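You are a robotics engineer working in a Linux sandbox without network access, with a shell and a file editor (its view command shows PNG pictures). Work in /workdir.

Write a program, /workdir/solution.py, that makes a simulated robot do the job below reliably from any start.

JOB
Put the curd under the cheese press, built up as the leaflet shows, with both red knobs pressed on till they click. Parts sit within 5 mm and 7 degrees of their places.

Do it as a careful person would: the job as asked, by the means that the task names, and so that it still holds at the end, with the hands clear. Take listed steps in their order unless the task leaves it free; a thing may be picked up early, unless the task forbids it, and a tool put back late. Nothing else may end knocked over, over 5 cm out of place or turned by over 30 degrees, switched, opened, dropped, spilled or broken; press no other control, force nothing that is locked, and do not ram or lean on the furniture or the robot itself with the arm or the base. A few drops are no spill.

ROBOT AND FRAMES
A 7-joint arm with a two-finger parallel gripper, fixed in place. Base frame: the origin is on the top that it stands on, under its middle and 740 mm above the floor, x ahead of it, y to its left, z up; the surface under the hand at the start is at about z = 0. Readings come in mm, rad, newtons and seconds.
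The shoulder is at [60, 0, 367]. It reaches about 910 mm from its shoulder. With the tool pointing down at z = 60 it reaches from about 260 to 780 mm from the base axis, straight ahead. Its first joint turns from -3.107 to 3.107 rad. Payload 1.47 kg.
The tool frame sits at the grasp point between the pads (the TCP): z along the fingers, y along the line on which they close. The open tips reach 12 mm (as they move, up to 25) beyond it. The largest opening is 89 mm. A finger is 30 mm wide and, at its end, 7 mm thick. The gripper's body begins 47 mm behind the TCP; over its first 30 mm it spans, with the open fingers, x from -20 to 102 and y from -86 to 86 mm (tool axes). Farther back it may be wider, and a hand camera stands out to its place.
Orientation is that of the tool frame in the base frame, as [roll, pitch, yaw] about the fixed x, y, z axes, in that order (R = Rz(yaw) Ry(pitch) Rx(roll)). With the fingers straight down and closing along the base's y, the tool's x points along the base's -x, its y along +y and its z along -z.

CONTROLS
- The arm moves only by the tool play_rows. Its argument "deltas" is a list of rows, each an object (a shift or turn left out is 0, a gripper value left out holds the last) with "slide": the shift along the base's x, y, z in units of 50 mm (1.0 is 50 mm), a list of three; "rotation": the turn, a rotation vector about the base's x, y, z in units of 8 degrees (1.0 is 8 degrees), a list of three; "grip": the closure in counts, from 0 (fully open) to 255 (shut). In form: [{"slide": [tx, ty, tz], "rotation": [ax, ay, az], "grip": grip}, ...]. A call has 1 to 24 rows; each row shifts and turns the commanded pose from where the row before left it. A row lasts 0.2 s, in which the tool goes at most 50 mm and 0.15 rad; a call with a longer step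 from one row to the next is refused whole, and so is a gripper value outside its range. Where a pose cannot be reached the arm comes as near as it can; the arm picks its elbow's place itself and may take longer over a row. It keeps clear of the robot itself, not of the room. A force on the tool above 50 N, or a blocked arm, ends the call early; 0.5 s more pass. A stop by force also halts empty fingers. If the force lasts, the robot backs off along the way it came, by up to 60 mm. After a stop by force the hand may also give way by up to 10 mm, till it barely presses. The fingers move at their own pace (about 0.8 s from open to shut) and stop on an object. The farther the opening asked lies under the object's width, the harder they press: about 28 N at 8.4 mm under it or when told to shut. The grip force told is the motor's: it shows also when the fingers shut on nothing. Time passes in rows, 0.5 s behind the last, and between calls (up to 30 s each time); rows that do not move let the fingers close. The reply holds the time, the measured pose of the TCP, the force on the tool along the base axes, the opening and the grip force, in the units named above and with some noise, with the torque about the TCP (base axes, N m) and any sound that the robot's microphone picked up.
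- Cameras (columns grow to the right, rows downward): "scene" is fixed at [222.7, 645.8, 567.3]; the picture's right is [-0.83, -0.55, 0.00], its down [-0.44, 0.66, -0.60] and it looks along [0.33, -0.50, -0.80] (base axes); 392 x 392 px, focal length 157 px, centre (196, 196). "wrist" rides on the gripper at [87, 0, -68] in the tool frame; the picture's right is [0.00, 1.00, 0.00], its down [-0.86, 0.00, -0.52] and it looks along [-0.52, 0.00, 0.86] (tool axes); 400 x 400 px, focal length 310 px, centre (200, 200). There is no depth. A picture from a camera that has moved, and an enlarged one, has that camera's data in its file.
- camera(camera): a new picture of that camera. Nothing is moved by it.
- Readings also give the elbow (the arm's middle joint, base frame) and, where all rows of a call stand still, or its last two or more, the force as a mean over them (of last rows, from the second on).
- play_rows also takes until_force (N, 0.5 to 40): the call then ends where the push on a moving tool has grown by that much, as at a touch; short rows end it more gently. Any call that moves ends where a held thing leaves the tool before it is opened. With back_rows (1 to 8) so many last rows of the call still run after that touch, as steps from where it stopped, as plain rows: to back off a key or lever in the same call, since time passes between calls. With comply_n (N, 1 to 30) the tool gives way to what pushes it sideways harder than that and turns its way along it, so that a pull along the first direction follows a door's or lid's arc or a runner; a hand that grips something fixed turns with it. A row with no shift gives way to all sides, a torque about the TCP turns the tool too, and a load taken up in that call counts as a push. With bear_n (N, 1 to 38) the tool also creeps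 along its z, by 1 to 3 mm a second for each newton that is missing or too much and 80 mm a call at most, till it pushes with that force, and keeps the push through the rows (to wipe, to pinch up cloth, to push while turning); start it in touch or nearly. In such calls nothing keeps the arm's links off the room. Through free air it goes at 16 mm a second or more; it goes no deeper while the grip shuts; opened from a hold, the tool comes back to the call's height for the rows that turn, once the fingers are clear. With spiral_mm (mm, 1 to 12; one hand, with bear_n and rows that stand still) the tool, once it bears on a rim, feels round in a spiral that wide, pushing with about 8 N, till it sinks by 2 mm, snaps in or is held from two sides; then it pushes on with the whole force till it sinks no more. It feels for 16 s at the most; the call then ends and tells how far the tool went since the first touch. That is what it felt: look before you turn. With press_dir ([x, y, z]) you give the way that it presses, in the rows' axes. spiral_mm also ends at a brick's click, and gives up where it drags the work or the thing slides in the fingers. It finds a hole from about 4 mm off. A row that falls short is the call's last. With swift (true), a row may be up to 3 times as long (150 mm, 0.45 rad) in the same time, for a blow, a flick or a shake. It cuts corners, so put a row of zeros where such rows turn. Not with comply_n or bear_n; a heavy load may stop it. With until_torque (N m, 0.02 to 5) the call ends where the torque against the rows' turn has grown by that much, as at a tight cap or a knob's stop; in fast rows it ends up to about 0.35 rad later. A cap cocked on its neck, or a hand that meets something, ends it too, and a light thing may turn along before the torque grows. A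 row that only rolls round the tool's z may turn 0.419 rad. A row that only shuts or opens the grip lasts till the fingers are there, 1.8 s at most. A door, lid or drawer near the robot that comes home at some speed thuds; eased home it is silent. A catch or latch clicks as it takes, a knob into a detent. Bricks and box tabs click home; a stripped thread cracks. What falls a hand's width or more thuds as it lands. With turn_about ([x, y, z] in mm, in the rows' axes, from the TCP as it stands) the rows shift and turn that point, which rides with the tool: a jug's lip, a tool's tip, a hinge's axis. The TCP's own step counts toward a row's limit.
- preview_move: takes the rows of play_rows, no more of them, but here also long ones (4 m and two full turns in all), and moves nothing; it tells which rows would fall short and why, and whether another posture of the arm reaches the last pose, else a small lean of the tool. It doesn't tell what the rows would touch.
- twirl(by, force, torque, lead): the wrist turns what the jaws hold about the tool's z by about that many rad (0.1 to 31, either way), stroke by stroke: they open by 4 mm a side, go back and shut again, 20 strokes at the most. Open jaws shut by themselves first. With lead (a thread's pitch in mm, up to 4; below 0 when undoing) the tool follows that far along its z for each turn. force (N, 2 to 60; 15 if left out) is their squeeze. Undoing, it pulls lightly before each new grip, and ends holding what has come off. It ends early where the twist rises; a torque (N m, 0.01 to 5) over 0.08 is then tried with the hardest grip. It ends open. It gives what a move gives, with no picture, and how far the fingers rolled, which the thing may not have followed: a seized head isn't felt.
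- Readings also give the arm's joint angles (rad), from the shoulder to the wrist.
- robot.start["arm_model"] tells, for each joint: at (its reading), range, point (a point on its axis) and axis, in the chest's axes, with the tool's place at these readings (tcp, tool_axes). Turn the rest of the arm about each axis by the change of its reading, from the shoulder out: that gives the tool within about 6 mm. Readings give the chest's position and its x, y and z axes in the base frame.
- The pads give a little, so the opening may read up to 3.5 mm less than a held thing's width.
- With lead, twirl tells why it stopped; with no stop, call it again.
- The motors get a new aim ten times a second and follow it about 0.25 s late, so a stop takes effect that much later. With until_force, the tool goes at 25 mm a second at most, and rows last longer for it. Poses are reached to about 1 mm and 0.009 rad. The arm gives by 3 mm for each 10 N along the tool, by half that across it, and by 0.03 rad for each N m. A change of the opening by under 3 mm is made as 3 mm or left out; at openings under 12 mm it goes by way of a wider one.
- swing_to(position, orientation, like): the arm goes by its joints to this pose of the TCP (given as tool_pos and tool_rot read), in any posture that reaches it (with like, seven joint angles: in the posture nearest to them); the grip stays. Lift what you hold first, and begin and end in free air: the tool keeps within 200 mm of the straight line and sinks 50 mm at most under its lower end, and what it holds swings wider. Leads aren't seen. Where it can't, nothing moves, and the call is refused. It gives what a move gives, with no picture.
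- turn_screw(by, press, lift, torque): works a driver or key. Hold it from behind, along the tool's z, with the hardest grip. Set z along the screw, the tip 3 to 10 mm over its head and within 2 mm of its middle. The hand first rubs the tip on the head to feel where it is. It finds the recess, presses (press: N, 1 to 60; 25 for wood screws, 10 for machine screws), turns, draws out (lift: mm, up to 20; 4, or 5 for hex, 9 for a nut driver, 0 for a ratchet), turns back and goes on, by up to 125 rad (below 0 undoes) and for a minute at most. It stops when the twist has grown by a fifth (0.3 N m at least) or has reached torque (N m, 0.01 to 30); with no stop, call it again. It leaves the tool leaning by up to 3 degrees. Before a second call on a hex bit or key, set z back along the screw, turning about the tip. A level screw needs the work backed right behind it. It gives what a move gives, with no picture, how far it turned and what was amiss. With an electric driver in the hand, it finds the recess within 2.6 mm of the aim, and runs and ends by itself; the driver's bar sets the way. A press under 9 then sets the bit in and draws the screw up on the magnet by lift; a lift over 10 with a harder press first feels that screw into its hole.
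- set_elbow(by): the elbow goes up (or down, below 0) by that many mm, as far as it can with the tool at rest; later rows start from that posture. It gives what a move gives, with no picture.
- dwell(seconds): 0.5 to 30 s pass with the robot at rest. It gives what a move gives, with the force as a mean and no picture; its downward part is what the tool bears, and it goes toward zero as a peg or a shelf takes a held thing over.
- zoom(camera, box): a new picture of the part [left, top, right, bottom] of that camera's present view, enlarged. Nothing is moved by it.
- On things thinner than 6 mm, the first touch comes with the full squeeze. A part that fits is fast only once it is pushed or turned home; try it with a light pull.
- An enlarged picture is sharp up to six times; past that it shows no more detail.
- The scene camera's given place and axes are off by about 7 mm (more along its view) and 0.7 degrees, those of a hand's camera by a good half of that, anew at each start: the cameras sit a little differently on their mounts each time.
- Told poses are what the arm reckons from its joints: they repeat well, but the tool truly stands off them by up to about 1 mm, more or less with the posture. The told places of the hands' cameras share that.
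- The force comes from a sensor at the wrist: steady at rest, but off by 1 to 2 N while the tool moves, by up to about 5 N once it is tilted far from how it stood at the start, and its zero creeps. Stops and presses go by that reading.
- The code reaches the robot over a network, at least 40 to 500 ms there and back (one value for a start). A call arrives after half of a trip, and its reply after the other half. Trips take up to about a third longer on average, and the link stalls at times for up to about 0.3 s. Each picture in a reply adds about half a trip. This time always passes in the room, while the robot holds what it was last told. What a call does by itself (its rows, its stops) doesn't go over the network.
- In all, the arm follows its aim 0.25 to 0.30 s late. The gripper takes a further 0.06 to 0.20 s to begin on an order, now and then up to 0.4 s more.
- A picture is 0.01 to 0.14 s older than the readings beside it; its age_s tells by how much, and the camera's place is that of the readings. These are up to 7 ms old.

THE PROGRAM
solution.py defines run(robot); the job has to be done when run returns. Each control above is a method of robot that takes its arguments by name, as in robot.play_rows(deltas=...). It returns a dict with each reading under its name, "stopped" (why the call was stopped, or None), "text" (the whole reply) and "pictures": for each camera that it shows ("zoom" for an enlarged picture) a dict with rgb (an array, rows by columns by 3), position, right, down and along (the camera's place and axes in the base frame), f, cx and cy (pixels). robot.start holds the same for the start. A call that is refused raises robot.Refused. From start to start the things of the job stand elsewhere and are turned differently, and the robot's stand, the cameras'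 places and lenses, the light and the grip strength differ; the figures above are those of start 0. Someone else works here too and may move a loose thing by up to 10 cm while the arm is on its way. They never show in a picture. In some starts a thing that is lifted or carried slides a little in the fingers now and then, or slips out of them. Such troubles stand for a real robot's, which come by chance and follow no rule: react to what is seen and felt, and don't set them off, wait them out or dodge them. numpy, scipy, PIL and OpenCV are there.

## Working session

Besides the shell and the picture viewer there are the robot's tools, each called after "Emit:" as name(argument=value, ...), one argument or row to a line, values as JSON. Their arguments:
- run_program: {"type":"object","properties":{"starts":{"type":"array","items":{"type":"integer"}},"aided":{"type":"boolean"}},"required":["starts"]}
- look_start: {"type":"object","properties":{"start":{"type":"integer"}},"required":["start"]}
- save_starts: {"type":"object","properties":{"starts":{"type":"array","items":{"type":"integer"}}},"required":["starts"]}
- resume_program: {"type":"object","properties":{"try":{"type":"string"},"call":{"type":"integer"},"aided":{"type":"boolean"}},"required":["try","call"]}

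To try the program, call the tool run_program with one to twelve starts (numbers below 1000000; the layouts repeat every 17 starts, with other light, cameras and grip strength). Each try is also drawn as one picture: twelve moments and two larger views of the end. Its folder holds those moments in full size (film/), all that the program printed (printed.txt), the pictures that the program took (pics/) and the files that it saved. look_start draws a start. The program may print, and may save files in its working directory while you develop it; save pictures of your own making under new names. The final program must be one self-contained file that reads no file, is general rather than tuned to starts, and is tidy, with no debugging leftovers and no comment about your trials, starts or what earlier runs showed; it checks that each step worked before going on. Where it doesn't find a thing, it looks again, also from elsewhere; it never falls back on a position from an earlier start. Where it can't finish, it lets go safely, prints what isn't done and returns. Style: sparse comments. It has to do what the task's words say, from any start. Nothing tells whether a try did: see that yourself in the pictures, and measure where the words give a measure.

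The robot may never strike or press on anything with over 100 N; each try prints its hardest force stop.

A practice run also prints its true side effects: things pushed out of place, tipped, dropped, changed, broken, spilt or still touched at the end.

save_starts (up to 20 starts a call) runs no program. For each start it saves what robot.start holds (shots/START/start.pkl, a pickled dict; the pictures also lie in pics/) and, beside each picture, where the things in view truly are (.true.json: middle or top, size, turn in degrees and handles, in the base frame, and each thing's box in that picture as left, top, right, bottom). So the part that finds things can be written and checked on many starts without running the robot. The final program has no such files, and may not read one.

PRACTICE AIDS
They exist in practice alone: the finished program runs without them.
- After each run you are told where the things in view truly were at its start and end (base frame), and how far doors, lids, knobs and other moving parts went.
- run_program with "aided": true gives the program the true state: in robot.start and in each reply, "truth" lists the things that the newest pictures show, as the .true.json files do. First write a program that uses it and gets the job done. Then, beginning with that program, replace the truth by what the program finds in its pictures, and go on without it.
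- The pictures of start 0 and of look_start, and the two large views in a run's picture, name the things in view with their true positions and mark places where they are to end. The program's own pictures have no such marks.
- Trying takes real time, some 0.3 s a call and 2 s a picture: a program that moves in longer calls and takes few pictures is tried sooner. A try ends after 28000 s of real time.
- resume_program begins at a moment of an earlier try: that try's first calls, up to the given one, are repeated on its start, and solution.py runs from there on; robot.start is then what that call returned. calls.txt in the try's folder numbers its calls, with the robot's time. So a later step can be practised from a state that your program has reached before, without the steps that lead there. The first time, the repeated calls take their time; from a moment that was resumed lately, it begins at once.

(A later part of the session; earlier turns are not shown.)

View /workdir/m_scene.png

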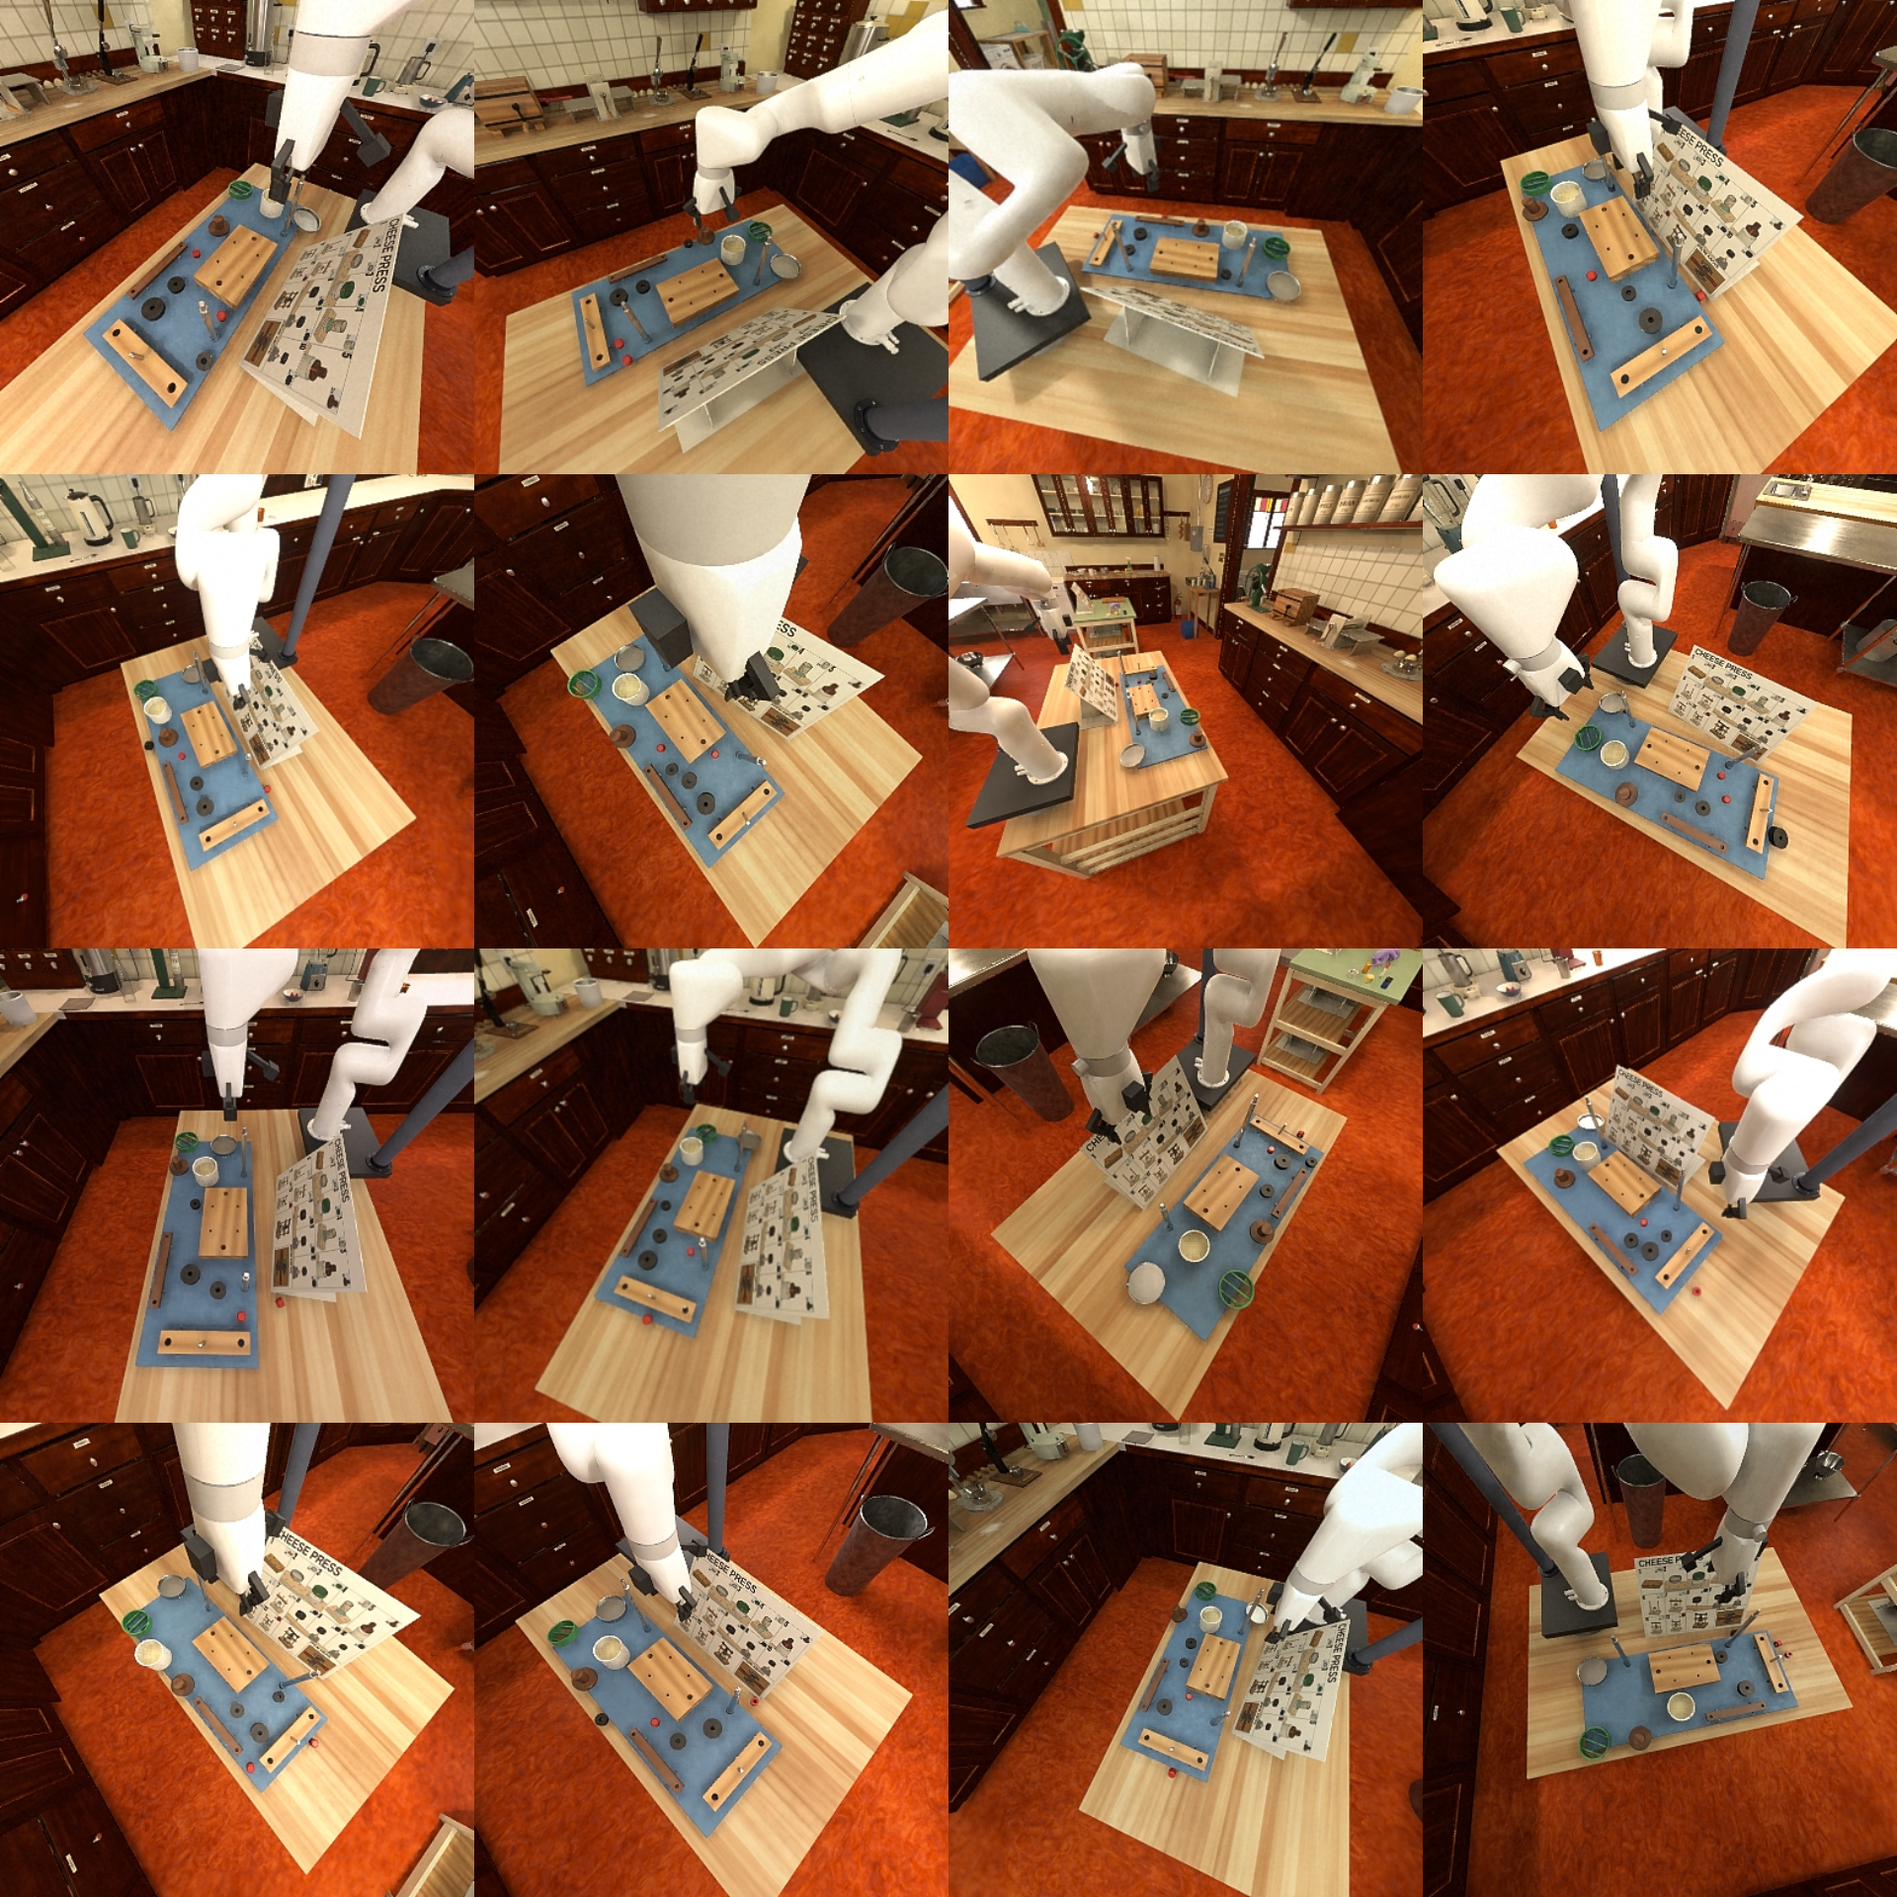

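View /workdir/m_wrist.png

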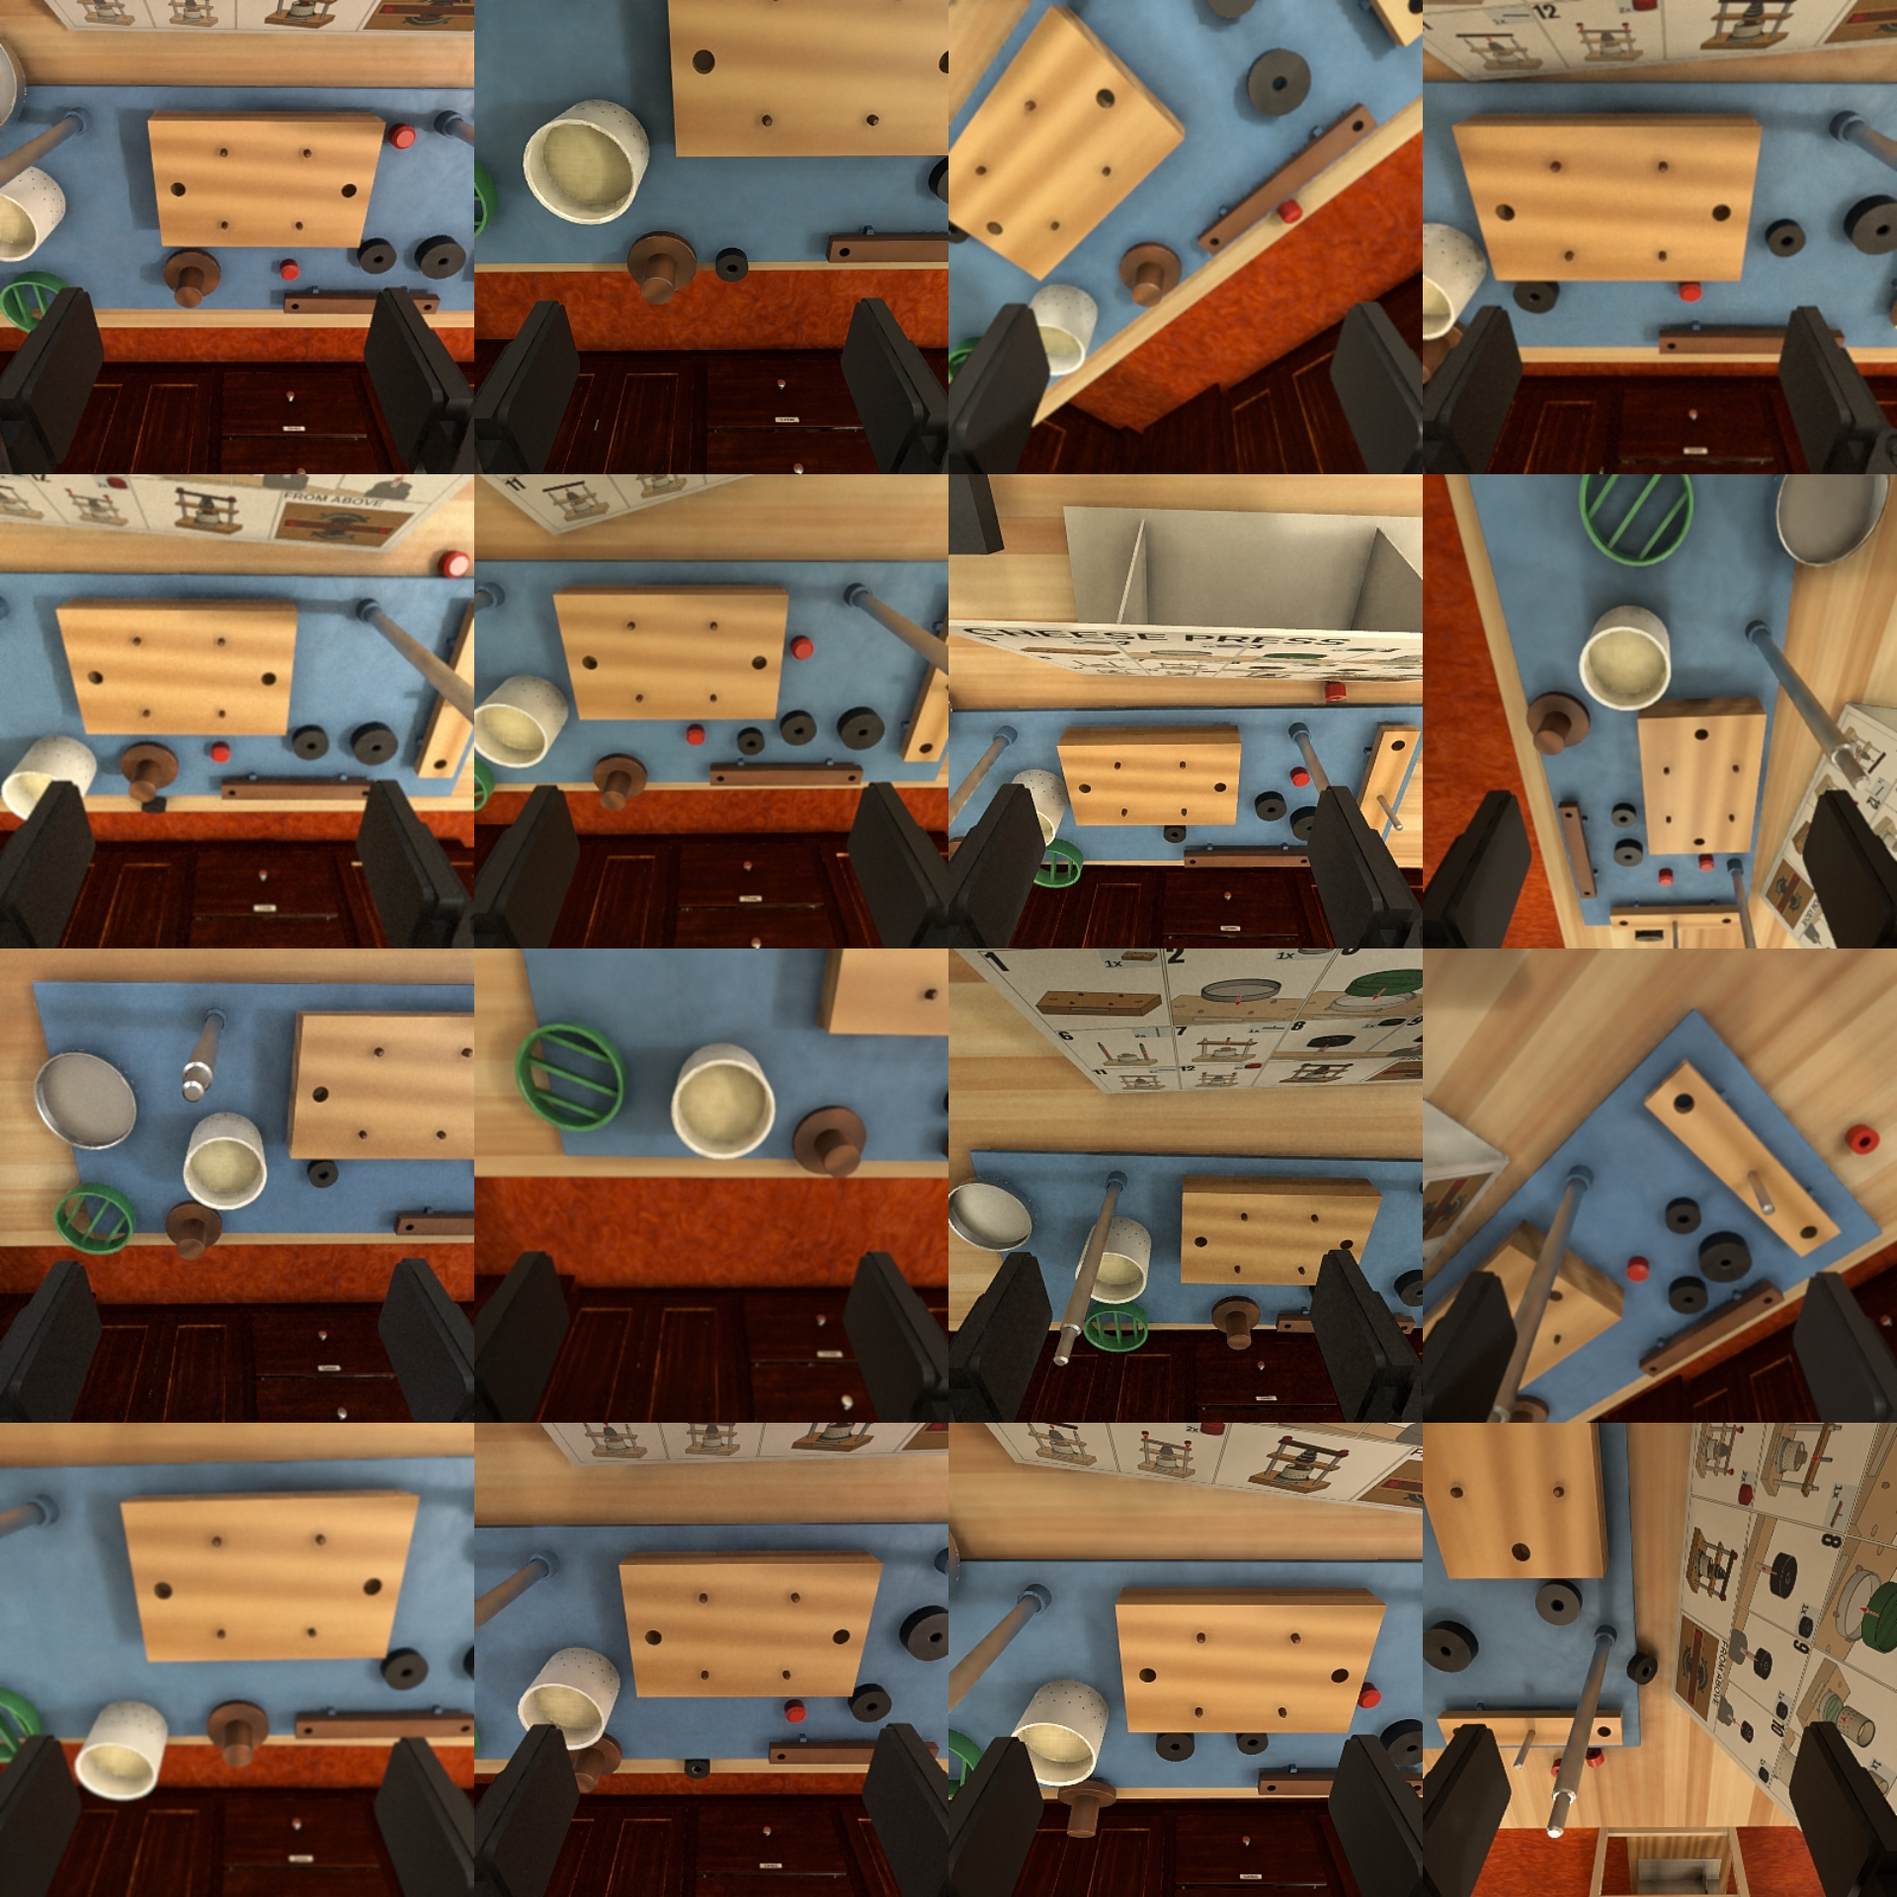

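```bash
cd /workdir; cat > solution.py <<'E'
import numpy as np, cv2
from scipy.spatial.transform import Rotation as Ro
def Rz(a): return Ro.from_rotvec([0,0,a]).as_matrix()
def Ry(a): return Ro.from_rotvec([0,a,0]).as_matrix()
DOWN=np.diag([1.,-1,-1])
def run(robot):
    r=robot.start
    print(dir(robot))
    def go(p,R):
        r=robot.swing_to(position=[float(x) for x in p],orientation=[float(x) for x in Ro.from_matrix(R).as_euler('xyz')])
        print(r['text']); print(r.keys())
        return r
    def shot(name,boxes=()):
        r=robot.camera(camera='wrist')
        print(r['text'])
        cv2.imwrite(name+'.png',r['pictures']['wrist']['rgb'][...,::-1])
        for i,b in enumerate(boxes):
            z=robot.zoom(camera='wrist',box=b)
            p=z['pictures']['zoom']
            print({k:(v if k!='rgb' else v.shape) for k,v in p.items()}, z['text'])
            cv2.imwrite(f'{name}_z{i}.png',p['rgb'][...,::-1])
    go([400,390,400],DOWN@Rz(np.pi))
    go([400,390,380],Ry(0.35)@DOWN)
    shot('leaf',[[x,y,x+140,y+140] for y in (20,110,200) for x in (20,130,240)])
E
```

```text
(no output)
```

Emit:
run_program(
  starts=[0],
  aided=true,
)

```text
start 0: the program ran to its end; ended at 8 s after 12 calls; force stops 0; side effects: none; picture: runs/003_start0/film.png
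truly, at the start (base frame, mm): cheese press base middle [378.0, 384.0, 42.0], turned 90.0 degrees; guide rod middle [312.0, 180.0, 143.0], turned 90.0 degrees; guide rod middle [315.0, 590.0, 143.0], turned 90.0 degrees; whey dish middle [270.0, 74.0, 23.0], turned 80.0 degrees; draining rack middle [574.0, 68.0, 27.0], turned -1.0 degrees; curd hoop middle [409.0, 93.0, 52.0], turned 3.0 degrees; press follower middle [523.0, 292.0, 44.0], turned -105.0 degrees; pressing bar middle [421.0, 719.0, 62.0], turned 180.0 degrees; large iron weight middle [492.0, 628.0, 25.0], turned 90.0 degrees; medium iron weight middle [492.0, 543.0, 23.0], turned 90.0 degrees; small iron weight middle [301.0, 645.0, 22.0], turned 142.0 degrees; top tie bar middle [569.0, 533.0, 31.0], turned 90.0 degrees; rod end knob middle [328.0, 540.0, 24.0], turned 178.0 degrees; rod end knob middle [515.0, 427.0, 24.0], turned 159.0 degrees; cheese press leaflet middle [132.0, 395.0, 133.0], turned 89.0 degrees; dairy board middle [438.0, 384.0, 17.0], turned 90.0 degrees
truly, at the end (base frame, mm): cheese press base middle [378.0, 384.0, 42.0], turned 90.0 degrees; guide rod middle [312.0, 180.0, 143.0], turned 90.0 degrees; guide rod middle [315.0, 590.0, 143.0], turned 90.0 degrees; whey dish middle [270.0, 74.0, 23.0], turned 80.0 degrees; draining rack middle [574.0, 68.0, 27.0], turned -1.0 degrees; curd hoop middle [409.0, 93.0, 52.0], turned 3.0 degrees; press follower middle [523.0, 292.0, 44.0], turned -105.0 degrees; pressing bar middle [421.0, 719.0, 62.0], turned 180.0 degrees; large iron weight middle [492.0, 628.0, 25.0], turned 90.0 degrees; medium iron weight middle [492.0, 543.0, 23.0], turned 90.0 degrees; small iron weight middle [301.0, 645.0, 22.0], turned 142.0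 degrees; top tie bar middle [569.0, 533.0, 31.0], turned 90.0 degrees; rod end knob middle [328.0, 540.0, 24.0], turned 178.0 degrees; rod end knob middle [515.0, 427.0, 24.0], turned 159.0 degrees; dairy board middle [438.0, 384.0, 17.0], turned 90.0 degrees; cheese press leaflet middle [132.0, 395.0, 133.0], turned 89.0 degrees
.3, 'age_s': 0.089, 'rgb': (400, 400, 3)} 2.86 times; it has an f, cx and cy of its own
{'position': array([504.6, 390.4, 415.3]), 'right': array([ 3.5e-03, -1.0e+00,  3.0e-04]), 'down': array([-0.6293, -0.0019,  0.7772]), 'along': array([-0.7772, -0.0028, -0.6293]), 'f': 884.8, 'cx': 200.0, 'cy': 514.3, 'age_s': 0.093, 'rgb': (400, 400, 3)} 2.86 times; it has an f, cx and cy of its own
{'position': array([504.6, 390.4, 415.3]), 'right': array([ 3.5e-03, -1.0e+00,  3.0e-04]), 'down': array([-0.6293, -0.002 ,  0.7772]), 'along': array([-0.7772, -0.0028, -0.6293]), 'f': 884.8, 'cx': -114.3, 'cy': 514.3, 'age_s': 0.117, 'rgb': (400, 400, 3)} 2.86 times; it has an f, cx and cy of its own
{'position': array([504.6, 390.4, 415.3]), 'right': array([ 3.5e-03, -1.0e+00,  3.0e-04]), 'down': array([-0.6293, -0.002 ,  0.7772]), 'along': array([-0.7772, -0.0028, -0.6293]), 'f': 884.8, 'cx': 514.3, 'cy': 257.1, 'age_s': 0.11, 'rgb': (400, 400, 3)} 2.86 times; it has an f, cx and cy of its own
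{'position': array([504.6, 390.4, 415.3]), 'right': array([ 3.5e-03, -1.0e+00,  2.0e-04]), 'down': array([-0.6293, -0.002 ,  0.7772]), 'along': array([-0.7772, -0.0028, -0.6293]), 'f': 884.8, 'cx': 200.0, 'cy': 257.1, 'age_s': 0.114, 'rgb': (400, 400, 3)} 2.86 times; it has an f, cx and cy of its own
{'position': array([504.6, 390.4, 415.3]), 'right': array([ 3.5e-03, -1.0e+00,  3.0e-04]), 'down': array([-0.6293, -0.002 ,  0.7772]), 'along': array([-0.7772, -0.0028, -0.6293]), 'f': 884.8, 'cx': -114.3, 'cy': 257.1, 'age_s': 0.104, 'rgb': (400, 400, 3)} 2.86 times; it has an f, cx and cy of its own
{'position': array([504.6, 390.4, 415.3]), 'right': array([ 3.5e-03, -1.0e+00,  3.0e-04]), 'down': array([-0.6293, -0.002 ,  0.7772]), 'along': array([-0.7772, -0.0028, -0.6293]), 'f': 884.8, 'cx': 514.3, 'cy': 0.0, 'age_s': 0.098, 'rgb': (400, 400, 3)} 2.86 times; it has an f, cx and cy of its own
{'position': array([504.6, 390.4, 415.3]), 'right': array([ 3.5e-03, -1.0e+00,  3.0e-04]), 'down': array([-0.6293, -0.002 ,  0.7772]), 'along': array([-0.7772, -0.0028, -0.6293]), 'f': 884.8, 'cx': 200.0, 'cy': 0.0, 'age_s': 0.115, 'rgb': (400, 400, 3)} 2.86 times; it has an f, cx and cy of its own
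{'position': array([504.6, 390.4, 415.3]), 'right': array([ 3.5e-03, -1.0e+00,  3.0e-04]), 'down': array([-0.6293, -0.002 ,  0.7772]), 'along': array([-0.7772, -0.0028, -0.6293]), 'f': 884.8, 'cx': -114.3, 'cy': 0.0, 'age_s': 0.086, 'rgb': (400, 400, 3)} 2.86 times; it has an f, cx and cy of its own
```

```bash
cd /workdir; ls -R runs/003_start0 | head -70; head -50 runs/003_start0/printed.txt; cat runs/003_start0/calls.txt
```

```text
runs/003_start0:
calls.txt
film
film.png
leaf.png
leaf_z0.png
leaf_z1.png
leaf_z2.png
leaf_z3.png
leaf_z4.png
leaf_z5.png
leaf_z6.png
leaf_z7.png
leaf_z8.png
pics
printed.txt
solution.py

runs/003_start0/film:
00_0s.png
01_0s.png
02_0s.png
03_6s.png
04_6s.png
05_6s.png
06_6s.png
07_6s.png
08_6s.png
09_8s.png
10_8s.png
11_8s.png

runs/003_start0/pics:
000_scene.json
000_scene.png
000_wrist.json
000_wrist.png
004_wrist.json
004_wrist.png
005_zoom.json
005_zoom.png
006_zoom.json
006_zoom.png
007_zoom.json
007_zoom.png
008_zoom.json
008_zoom.png
009_zoom.json
009_zoom.png
010_zoom.json
010_zoom.png
011_zoom.json
011_zoom.png
012_zoom.json
012_zoom.png
013_zoom.json
013_zoom.png
['Refused', '__class__', '__copy__', '__deepcopy__', '__delattr__', '__dict__', '__dir__', '__doc__', '__eq__', '__firstlineno__', '__format__', '__ge__', '__getattr__', '__getattribute__', '__getstate__', '__gt__', '__hash__', '__init__', '__init_subclass__', '__le__', '__lt__', '__module__', '__ne__', '__new__', '__reduce__', '__reduce_ex__', '__repr__', '__setattr__', '__sizeof__', '__static_attributes__', '__str__', '__subclasshook__', '__weakref__', '_answer', '_n', 'start']
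clock: 1.4
tool_pos: [400.6, 389.3, 399.9]
tool_rot: [-3.141, -0.002, 3.142]
contact_force: [0.1, 0.2, 0.0]
moment: [-0.04, 0.01, 0.0]
width: 88.8
grasp_force: 0.2
joint angles: [0.806, 0.131, 0.049, 1.672, -0.005, 1.339, -2.286]
elbow: [121.3, 67.0, 651.1]
chest position: [-0.0, 0.0, 367.1]
chest axes: [[1.0, 0.0, 0.0], [0.0, 1.0, 0.0], [0.0, 0.0, 1.0]]
dict_keys(['stopped', 'text', 'clock', 'tool_pos', 'tool_rot', 'contact_force', 'moment', 'width', 'grasp_force', 'joint angles', 'elbow', 'chest position', 'chest axes', 'truth', 'pictures'])
clock: 5.6
tool_pos: [400.3, 389.9, 380.1]
tool_rot: [-3.142, 0.347, 0.002]
contact_force: [0.0, -0.1, 0.2]
moment: [0.01, 0.0, 0.0]
width: 88.8
grasp_force: 0.1
joint angles: [0.871, 0.363, -0.166, 1.408, 0.283, 1.644, 0.688]
elbow: [165.1, 110.8, 622.9]
chest position: [-0.0, 0.0, 367.1]
chest axes: [[1.0, 0.0, 0.0], [0.0, 1.0, 0.0], [0.0, 0.0, 1.0]]
dict_keys(['stopped', 'text', 'clock', 'tool_pos', 'tool_rot', 'contact_force', 'moment', 'width', 'grasp_force', 'joint angles', 'elbow', 'chest position', 'chest axes', 'truth', 'pictures'])
taken
{'position': array([504.6, 390.4, 415.3]), 'right': array([ 3.4e-03, -1.0e+00,  4.0e-04]), 'down': array([-0.6292, -0.0018,  0.7772]), 'along': array([-0.7772, -0.0028, -0.6292]), 'f': 884.8, 'cx': 514.3, 'cy': 514.3, 'age_s': 0.089, 'rgb': (400, 400, 3)} 2.86 times; it has an f, cx and cy of its own
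{'position': array([504.6, 390.4, 415.3]), 'right': array([ 3.5e-03, -1.0e+00,  3.0e-04]), 'down': array([-0.6293, -0.0019,  0.7772]), 'along': array([-0.7772, -0.0028, -0.6293]), 'f': 884.8, 'cx': 200.0, 'cy': 514.3, 'age_s': 0.093, 'rgb': (400, 400, 3)} 2.86 times; it has an f, cx and cy of its own
{'position': array([504.6, 390.4, 415.3]), 'right': array([ 3.5e-03, -1.0e+00,  3.0e-04]), 'down': array([-0.6293, -0.002 ,  0.7772]), 'along': array([-0.7772, -0.0028, -0.6293]), 'f': 884.8, 'cx': -114.3, 'cy': 514.3, 'age_s': 0.117, 'rgb': (400, 400, 3)} 2.86 times; it has an f, cx and cy of its own
{'position': array([504.6, 390.4, 415.3]), 'right': array([ 3.5e-03, -1.0e+00,  3.0e-04]), 'down': array([-0.6293, -0.002 ,  0.7772]), 'along': array([-0.7772, -0.0028, -0.6293]), 'f': 884.8, 'cx': 514.3, 'cy': 257.1, 'age_s': 0.11, 'rgb': (400, 400, 3)} 2.86 times; it has an f, cx and cy of its own
{'position': array([504.6, 390.4, 415.3]), 'right': array([ 3.5e-03, -1.0e+00,  2.0e-04]), 'down': array([-0.6293, -0.002 ,  0.7772]), 'along': array([-0.7772, -0.0028, -0.6293]), 'f': 884.8, 'cx': 200.0, 'cy': 257.1, 'age_s': 0.114, 'rgb': (400, 400, 3)} 2.86 times; it has an f, cx and cy of its own
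{'position': array([504.6, 390.4, 415.3]), 'right': array([ 3.5e-03, -1.0e+00,  3.0e-04]), 'down': array([-0.6293, -0.002 ,  0.7772]), 'along': array([-0.7772, -0.0028, -0.6293]), 'f': 884.8, 'cx': -114.3, 'cy': 257.1, 'age_s': 0.104, 'rgb': (400, 400, 3)} 2.86 times; it has an f, cx and cy of its own
{'position': array([504.6, 390.4, 415.3]), 'right': array([ 3.5e-03, -1.0e+00,  3.0e-04]), 'down': array([-0.6293, -0.002 ,  0.7772]), 'along': array([-0.7772, -0.0028, -0.6293]), 'f': 884.8, 'cx': 514.3, 'cy': 0.0, 'age_s': 0.098, 'rgb': (400, 400, 3)} 2.86 times; it has an f, cx and cy of its own
{'position': array([504.6, 390.4, 415.3]), 'right': array([ 3.5e-03, -1.0e+00,  3.0e-04]), 'down': array([-0.6293, -0.002 ,  0.7772]), 'along': array([-0.7772, -0.0028, -0.6293]), 'f': 884.8, 'cx': 200.0, 'cy': 0.0, 'age_s': 0.115, 'rgb': (400, 400, 3)} 2.86 times; it has an f, cx and cy of its own
{'position': array([504.6, 390.4, 415.3]), 'right': array([ 3.5e-03, -1.0e+00,  3.0e-04]), 'down': array([-0.6293, -0.002 ,  0.7772]), 'along': array([-0.7772, -0.0028, -0.6293]), 'f': 884.8, 'cx': -114.3, 'cy': 0.0, 'age_s': 0.086, 'rgb': (400, 400, 3)} 2.86 times; it has an f, cx and cy of its own
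1 1.4 s swing_to
2 5.6 s swing_to
3 5.8 s camera
4 6.0 s zoom
5 6.3 s zoom
6 6.6 s zoom
7 6.9 s zoom
8 7.1 s zoom
9 7.4 s zoom
10 7.7 s zoom
11 7.9 s zoom
12 8.2 s zoom
```

```bash
cd /workdir/runs/003_start0; python3 -c "
import cv2,numpy as np
z=[cv2.imread(f'leaf_z{i}.png') for i in range(9)]
cv2.imwrite('../../m.png',np.vstack([np.hstack(z[i*3:i*3+3]) for i in range(3)]))"
```

```text
(no output)
```

View /workdir/m.png

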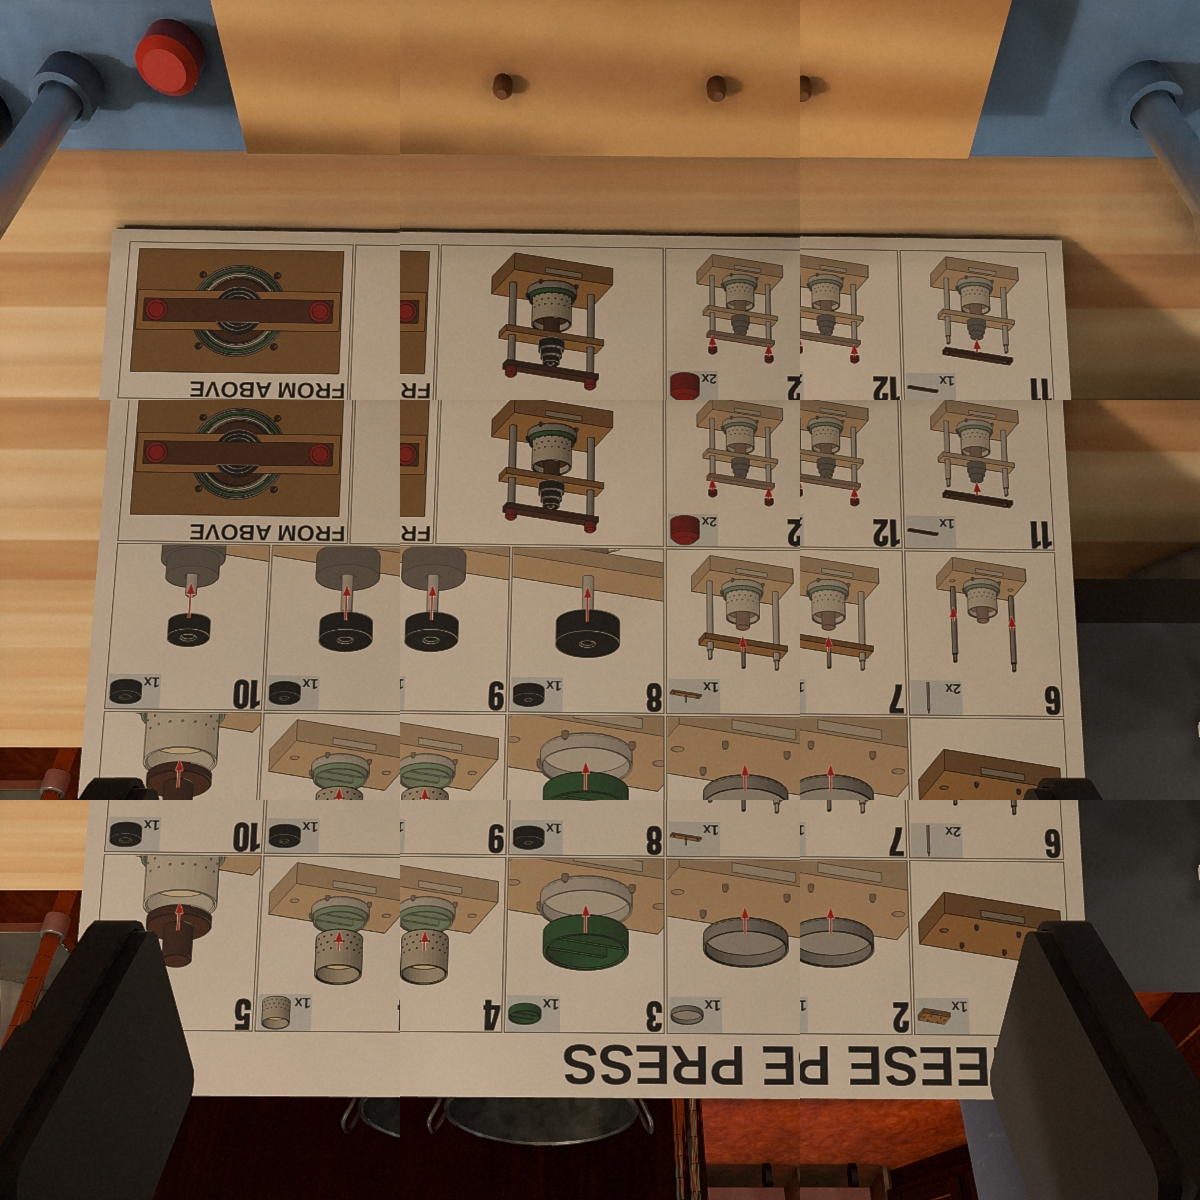

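```bash
cd /workdir; cat > solution.py <<'E'
import numpy as np, cv2, pickle
from scipy.spatial.transform import Rotation as Ro
def Rz(a): return Ro.from_rotvec([0,0,a]).as_matrix()
def Ry(a): return Ro.from_rotvec([0,a,0]).as_matrix()
DOWN=np.diag([1.,-1,-1])
def run(robot):
    T={}
    for t in robot.start['truth']: T.setdefault(t['name'],[]).append(t)
    out={}
    def go(p,R):
        r=robot.swing_to(position=[float(x) for x in p],orientation=[float(x) for x in Ro.from_matrix(R).as_euler('xyz')])
        return r
    def proj(c,P):
        d=np.array(P)-c['position']; z=d@c['along']
        return c['cx']+c['f']*(d@c['right'])/z, c['cy']+c['f']*(d@c['down'])/z, z
    def shot(name,items):
        c=robot.camera(camera='wrist')['pictures']['wrist']
        out[name]=c
        for n,P,rad in items:
            u,v,z=proj(c,P); h=max(34,rad*c['f']/z)
            if not(0<u<400 and 0<v<400): continue
            u=min(max(u,h),400-h); v=min(max(v,h),400-h)
            p=robot.zoom(camera='wrist',box=[int(u-h),int(v-h),int(u+h),int(v+h)])['pictures']['zoom']
            out[name+'_'+n]=p
            cv2.imwrite(f'{name}_{n}.png',p['rgb'][...,::-1])
    def it(n,i=0,rad=None,dz=0): 
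        t=T[n][i]; return (n.replace(' ','_')+str(i),np.array(t['centre'])+[0,0,dz],rad or max(t['size'])*0.65)
    go([400,390,400],DOWN@Rz(np.pi))
    go([400,390,380],Ry(0.35)@DOWN)
    c=robot.camera(camera='wrist')['pictures']['wrist']
    k=0
    for y in (95,155,210,250):
        for x in (55,110,170,230,285):
            p=robot.zoom(camera='wrist',box=[x,y,x+67,y+67])['pictures']['zoom']
            cv2.imwrite(f'L{k}.png',p['rgb'][::-1,::-1,::-1]);k+=1
    allit=[it(n) for n in ('whey dish','draining rack','curd hoop','press follower','pressing bar','large iron weight','medium iron weight','small iron weight','top tie bar','rod end knob','cheese press base')]+[it('rod end knob',1)]
    allit+=[('rodtop0',[312,180,250],30),('rodtop1',[315,590,250],30),('rodfoot0',[312,180,25],30),('rodfoot1',[315,590,25],30)]
    go([450,100,400],DOWN)
    shot('a',allit)
    go([400,650,400],DOWN)
    shot('b',allit)
    go([480,400,400],Rz(np.pi/2)@Ry(0.5)@DOWN)
    shot('c',allit)
    go([480,400,400],Rz(np.pi)@DOWN)
    go([480,400,400],Rz(-np.pi/2)@Ry(0.5)@DOWN)
    shot('d',allit)
    pickle.dump(out,open('out.pkl','wb'))
E
```

```text
(no output)
```

Emit:
run_program(
  starts=[0],
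  aided=true,
)

```text
start 0: the program crashed; ended at 16 s after 32 calls; force stops 0; side effects: none; picture: runs/004_start0/film.png
truly, at the start (base frame, mm): cheese press base middle [378.0, 384.0, 42.0], turned 90.0 degrees; guide rod middle [312.0, 180.0, 143.0], turned 90.0 degrees; guide rod middle [315.0, 590.0, 143.0], turned 90.0 degrees; whey dish middle [270.0, 74.0, 23.0], turned 80.0 degrees; draining rack middle [574.0, 68.0, 27.0], turned -1.0 degrees; curd hoop middle [409.0, 93.0, 52.0], turned 3.0 degrees; press follower middle [523.0, 292.0, 44.0], turned -105.0 degrees; pressing bar middle [421.0, 719.0, 62.0], turned 180.0 degrees; large iron weight middle [492.0, 628.0, 25.0], turned 90.0 degrees; medium iron weight middle [492.0, 543.0, 23.0], turned 90.0 degrees; small iron weight middle [301.0, 645.0, 22.0], turned 142.0 degrees; top tie bar middle [569.0, 533.0, 31.0], turned 90.0 degrees; rod end knob middle [328.0, 540.0, 24.0], turned 178.0 degrees; rod end knob middle [515.0, 427.0, 24.0], turned 159.0 degrees; cheese press leaflet middle [132.0, 395.0, 133.0], turned 89.0 degrees; dairy board middle [438.0, 384.0, 17.0], turned 90.0 degrees
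truly, at the end (base frame, mm): cheese press base middle [378.0, 384.0, 42.0], turned 90.0 degrees; guide rod middle [312.0, 180.0, 143.0], turned 90.0 degrees; guide rod middle [315.0, 590.0, 143.0], turned 90.0 degrees; whey dish middle [270.0, 74.0, 23.0], turned 80.0 degrees; draining rack middle [574.0, 68.0, 27.0], turned -1.0 degrees; curd hoop middle [409.0, 93.0, 52.0], turned 3.0 degrees; press follower middle [523.0, 292.0, 44.0], turned -105.0 degrees; pressing bar middle [421.0, 719.0, 62.0], turned 180.0 degrees; large iron weight middle [492.0, 628.0, 25.0], turned 90.0 degrees; medium iron weight middle [492.0, 543.0, 23.0], turned 90.0 degrees; small iron weight middle [301.0, 645.0, 22.0], turned 142.0 degrees; top tie bar middle [569.0, 533.0, 31.0], turned 90.0 degrees; rod end knob middle [328.0, 540.0, 24.0], turned 178.0 degrees; rod end knob middle [515.0, 427.0, 24.0], turned 159.0 degrees
Traceback (most recent call last):
  File "solution.py", line 40, in run
    go([400,650,400],DOWN)
    ~~^^^^^^^^^^^^^^^^^^^^
  File "solution.py", line 11, in go
    r=robot.swing_to(position=[float(x) for x in p],orientation=[float(x) for x in Ro.from_matrix(R).as_euler('xyz')])
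Refused: it found no way there; nothing moved
```

```bash
cd /workdir/runs/004_start0; ls; python3 -c "
import cv2,numpy as np,glob
z=[cv2.imread(f'L{i}.png') for i in range(20)][::-1]
cv2.imwrite('../../m.png',np.vstack([np.hstack(z[i*5:i*5+5]) for i in range(4)]))
z=[cv2.imread(f) for f in sorted(glob.glob('a_*.png'))]
z+= [z[0]*0]*(8-len(z))
cv2.imwrite('../../m2.png',np.vstack([np.hstack(z[i*4:i*4+4]) for i in range(2)]))"
```

```text
L0.png
L1.png
L10.png
L11.png
L12.png
L13.png
L14.png
L15.png
L16.png
L17.png
L18.png
L19.png
L2.png
L3.png
L4.png
L5.png
L6.png
L7.png
L8.png
L9.png
a_cheese_press_base0.png
a_curd_hoop0.png
a_press_follower0.png
a_rodfoot0.png
a_rodtop0.png
a_whey_dish0.png
calls.txt
film
film.png
pics
printed.txt
solution.py
```

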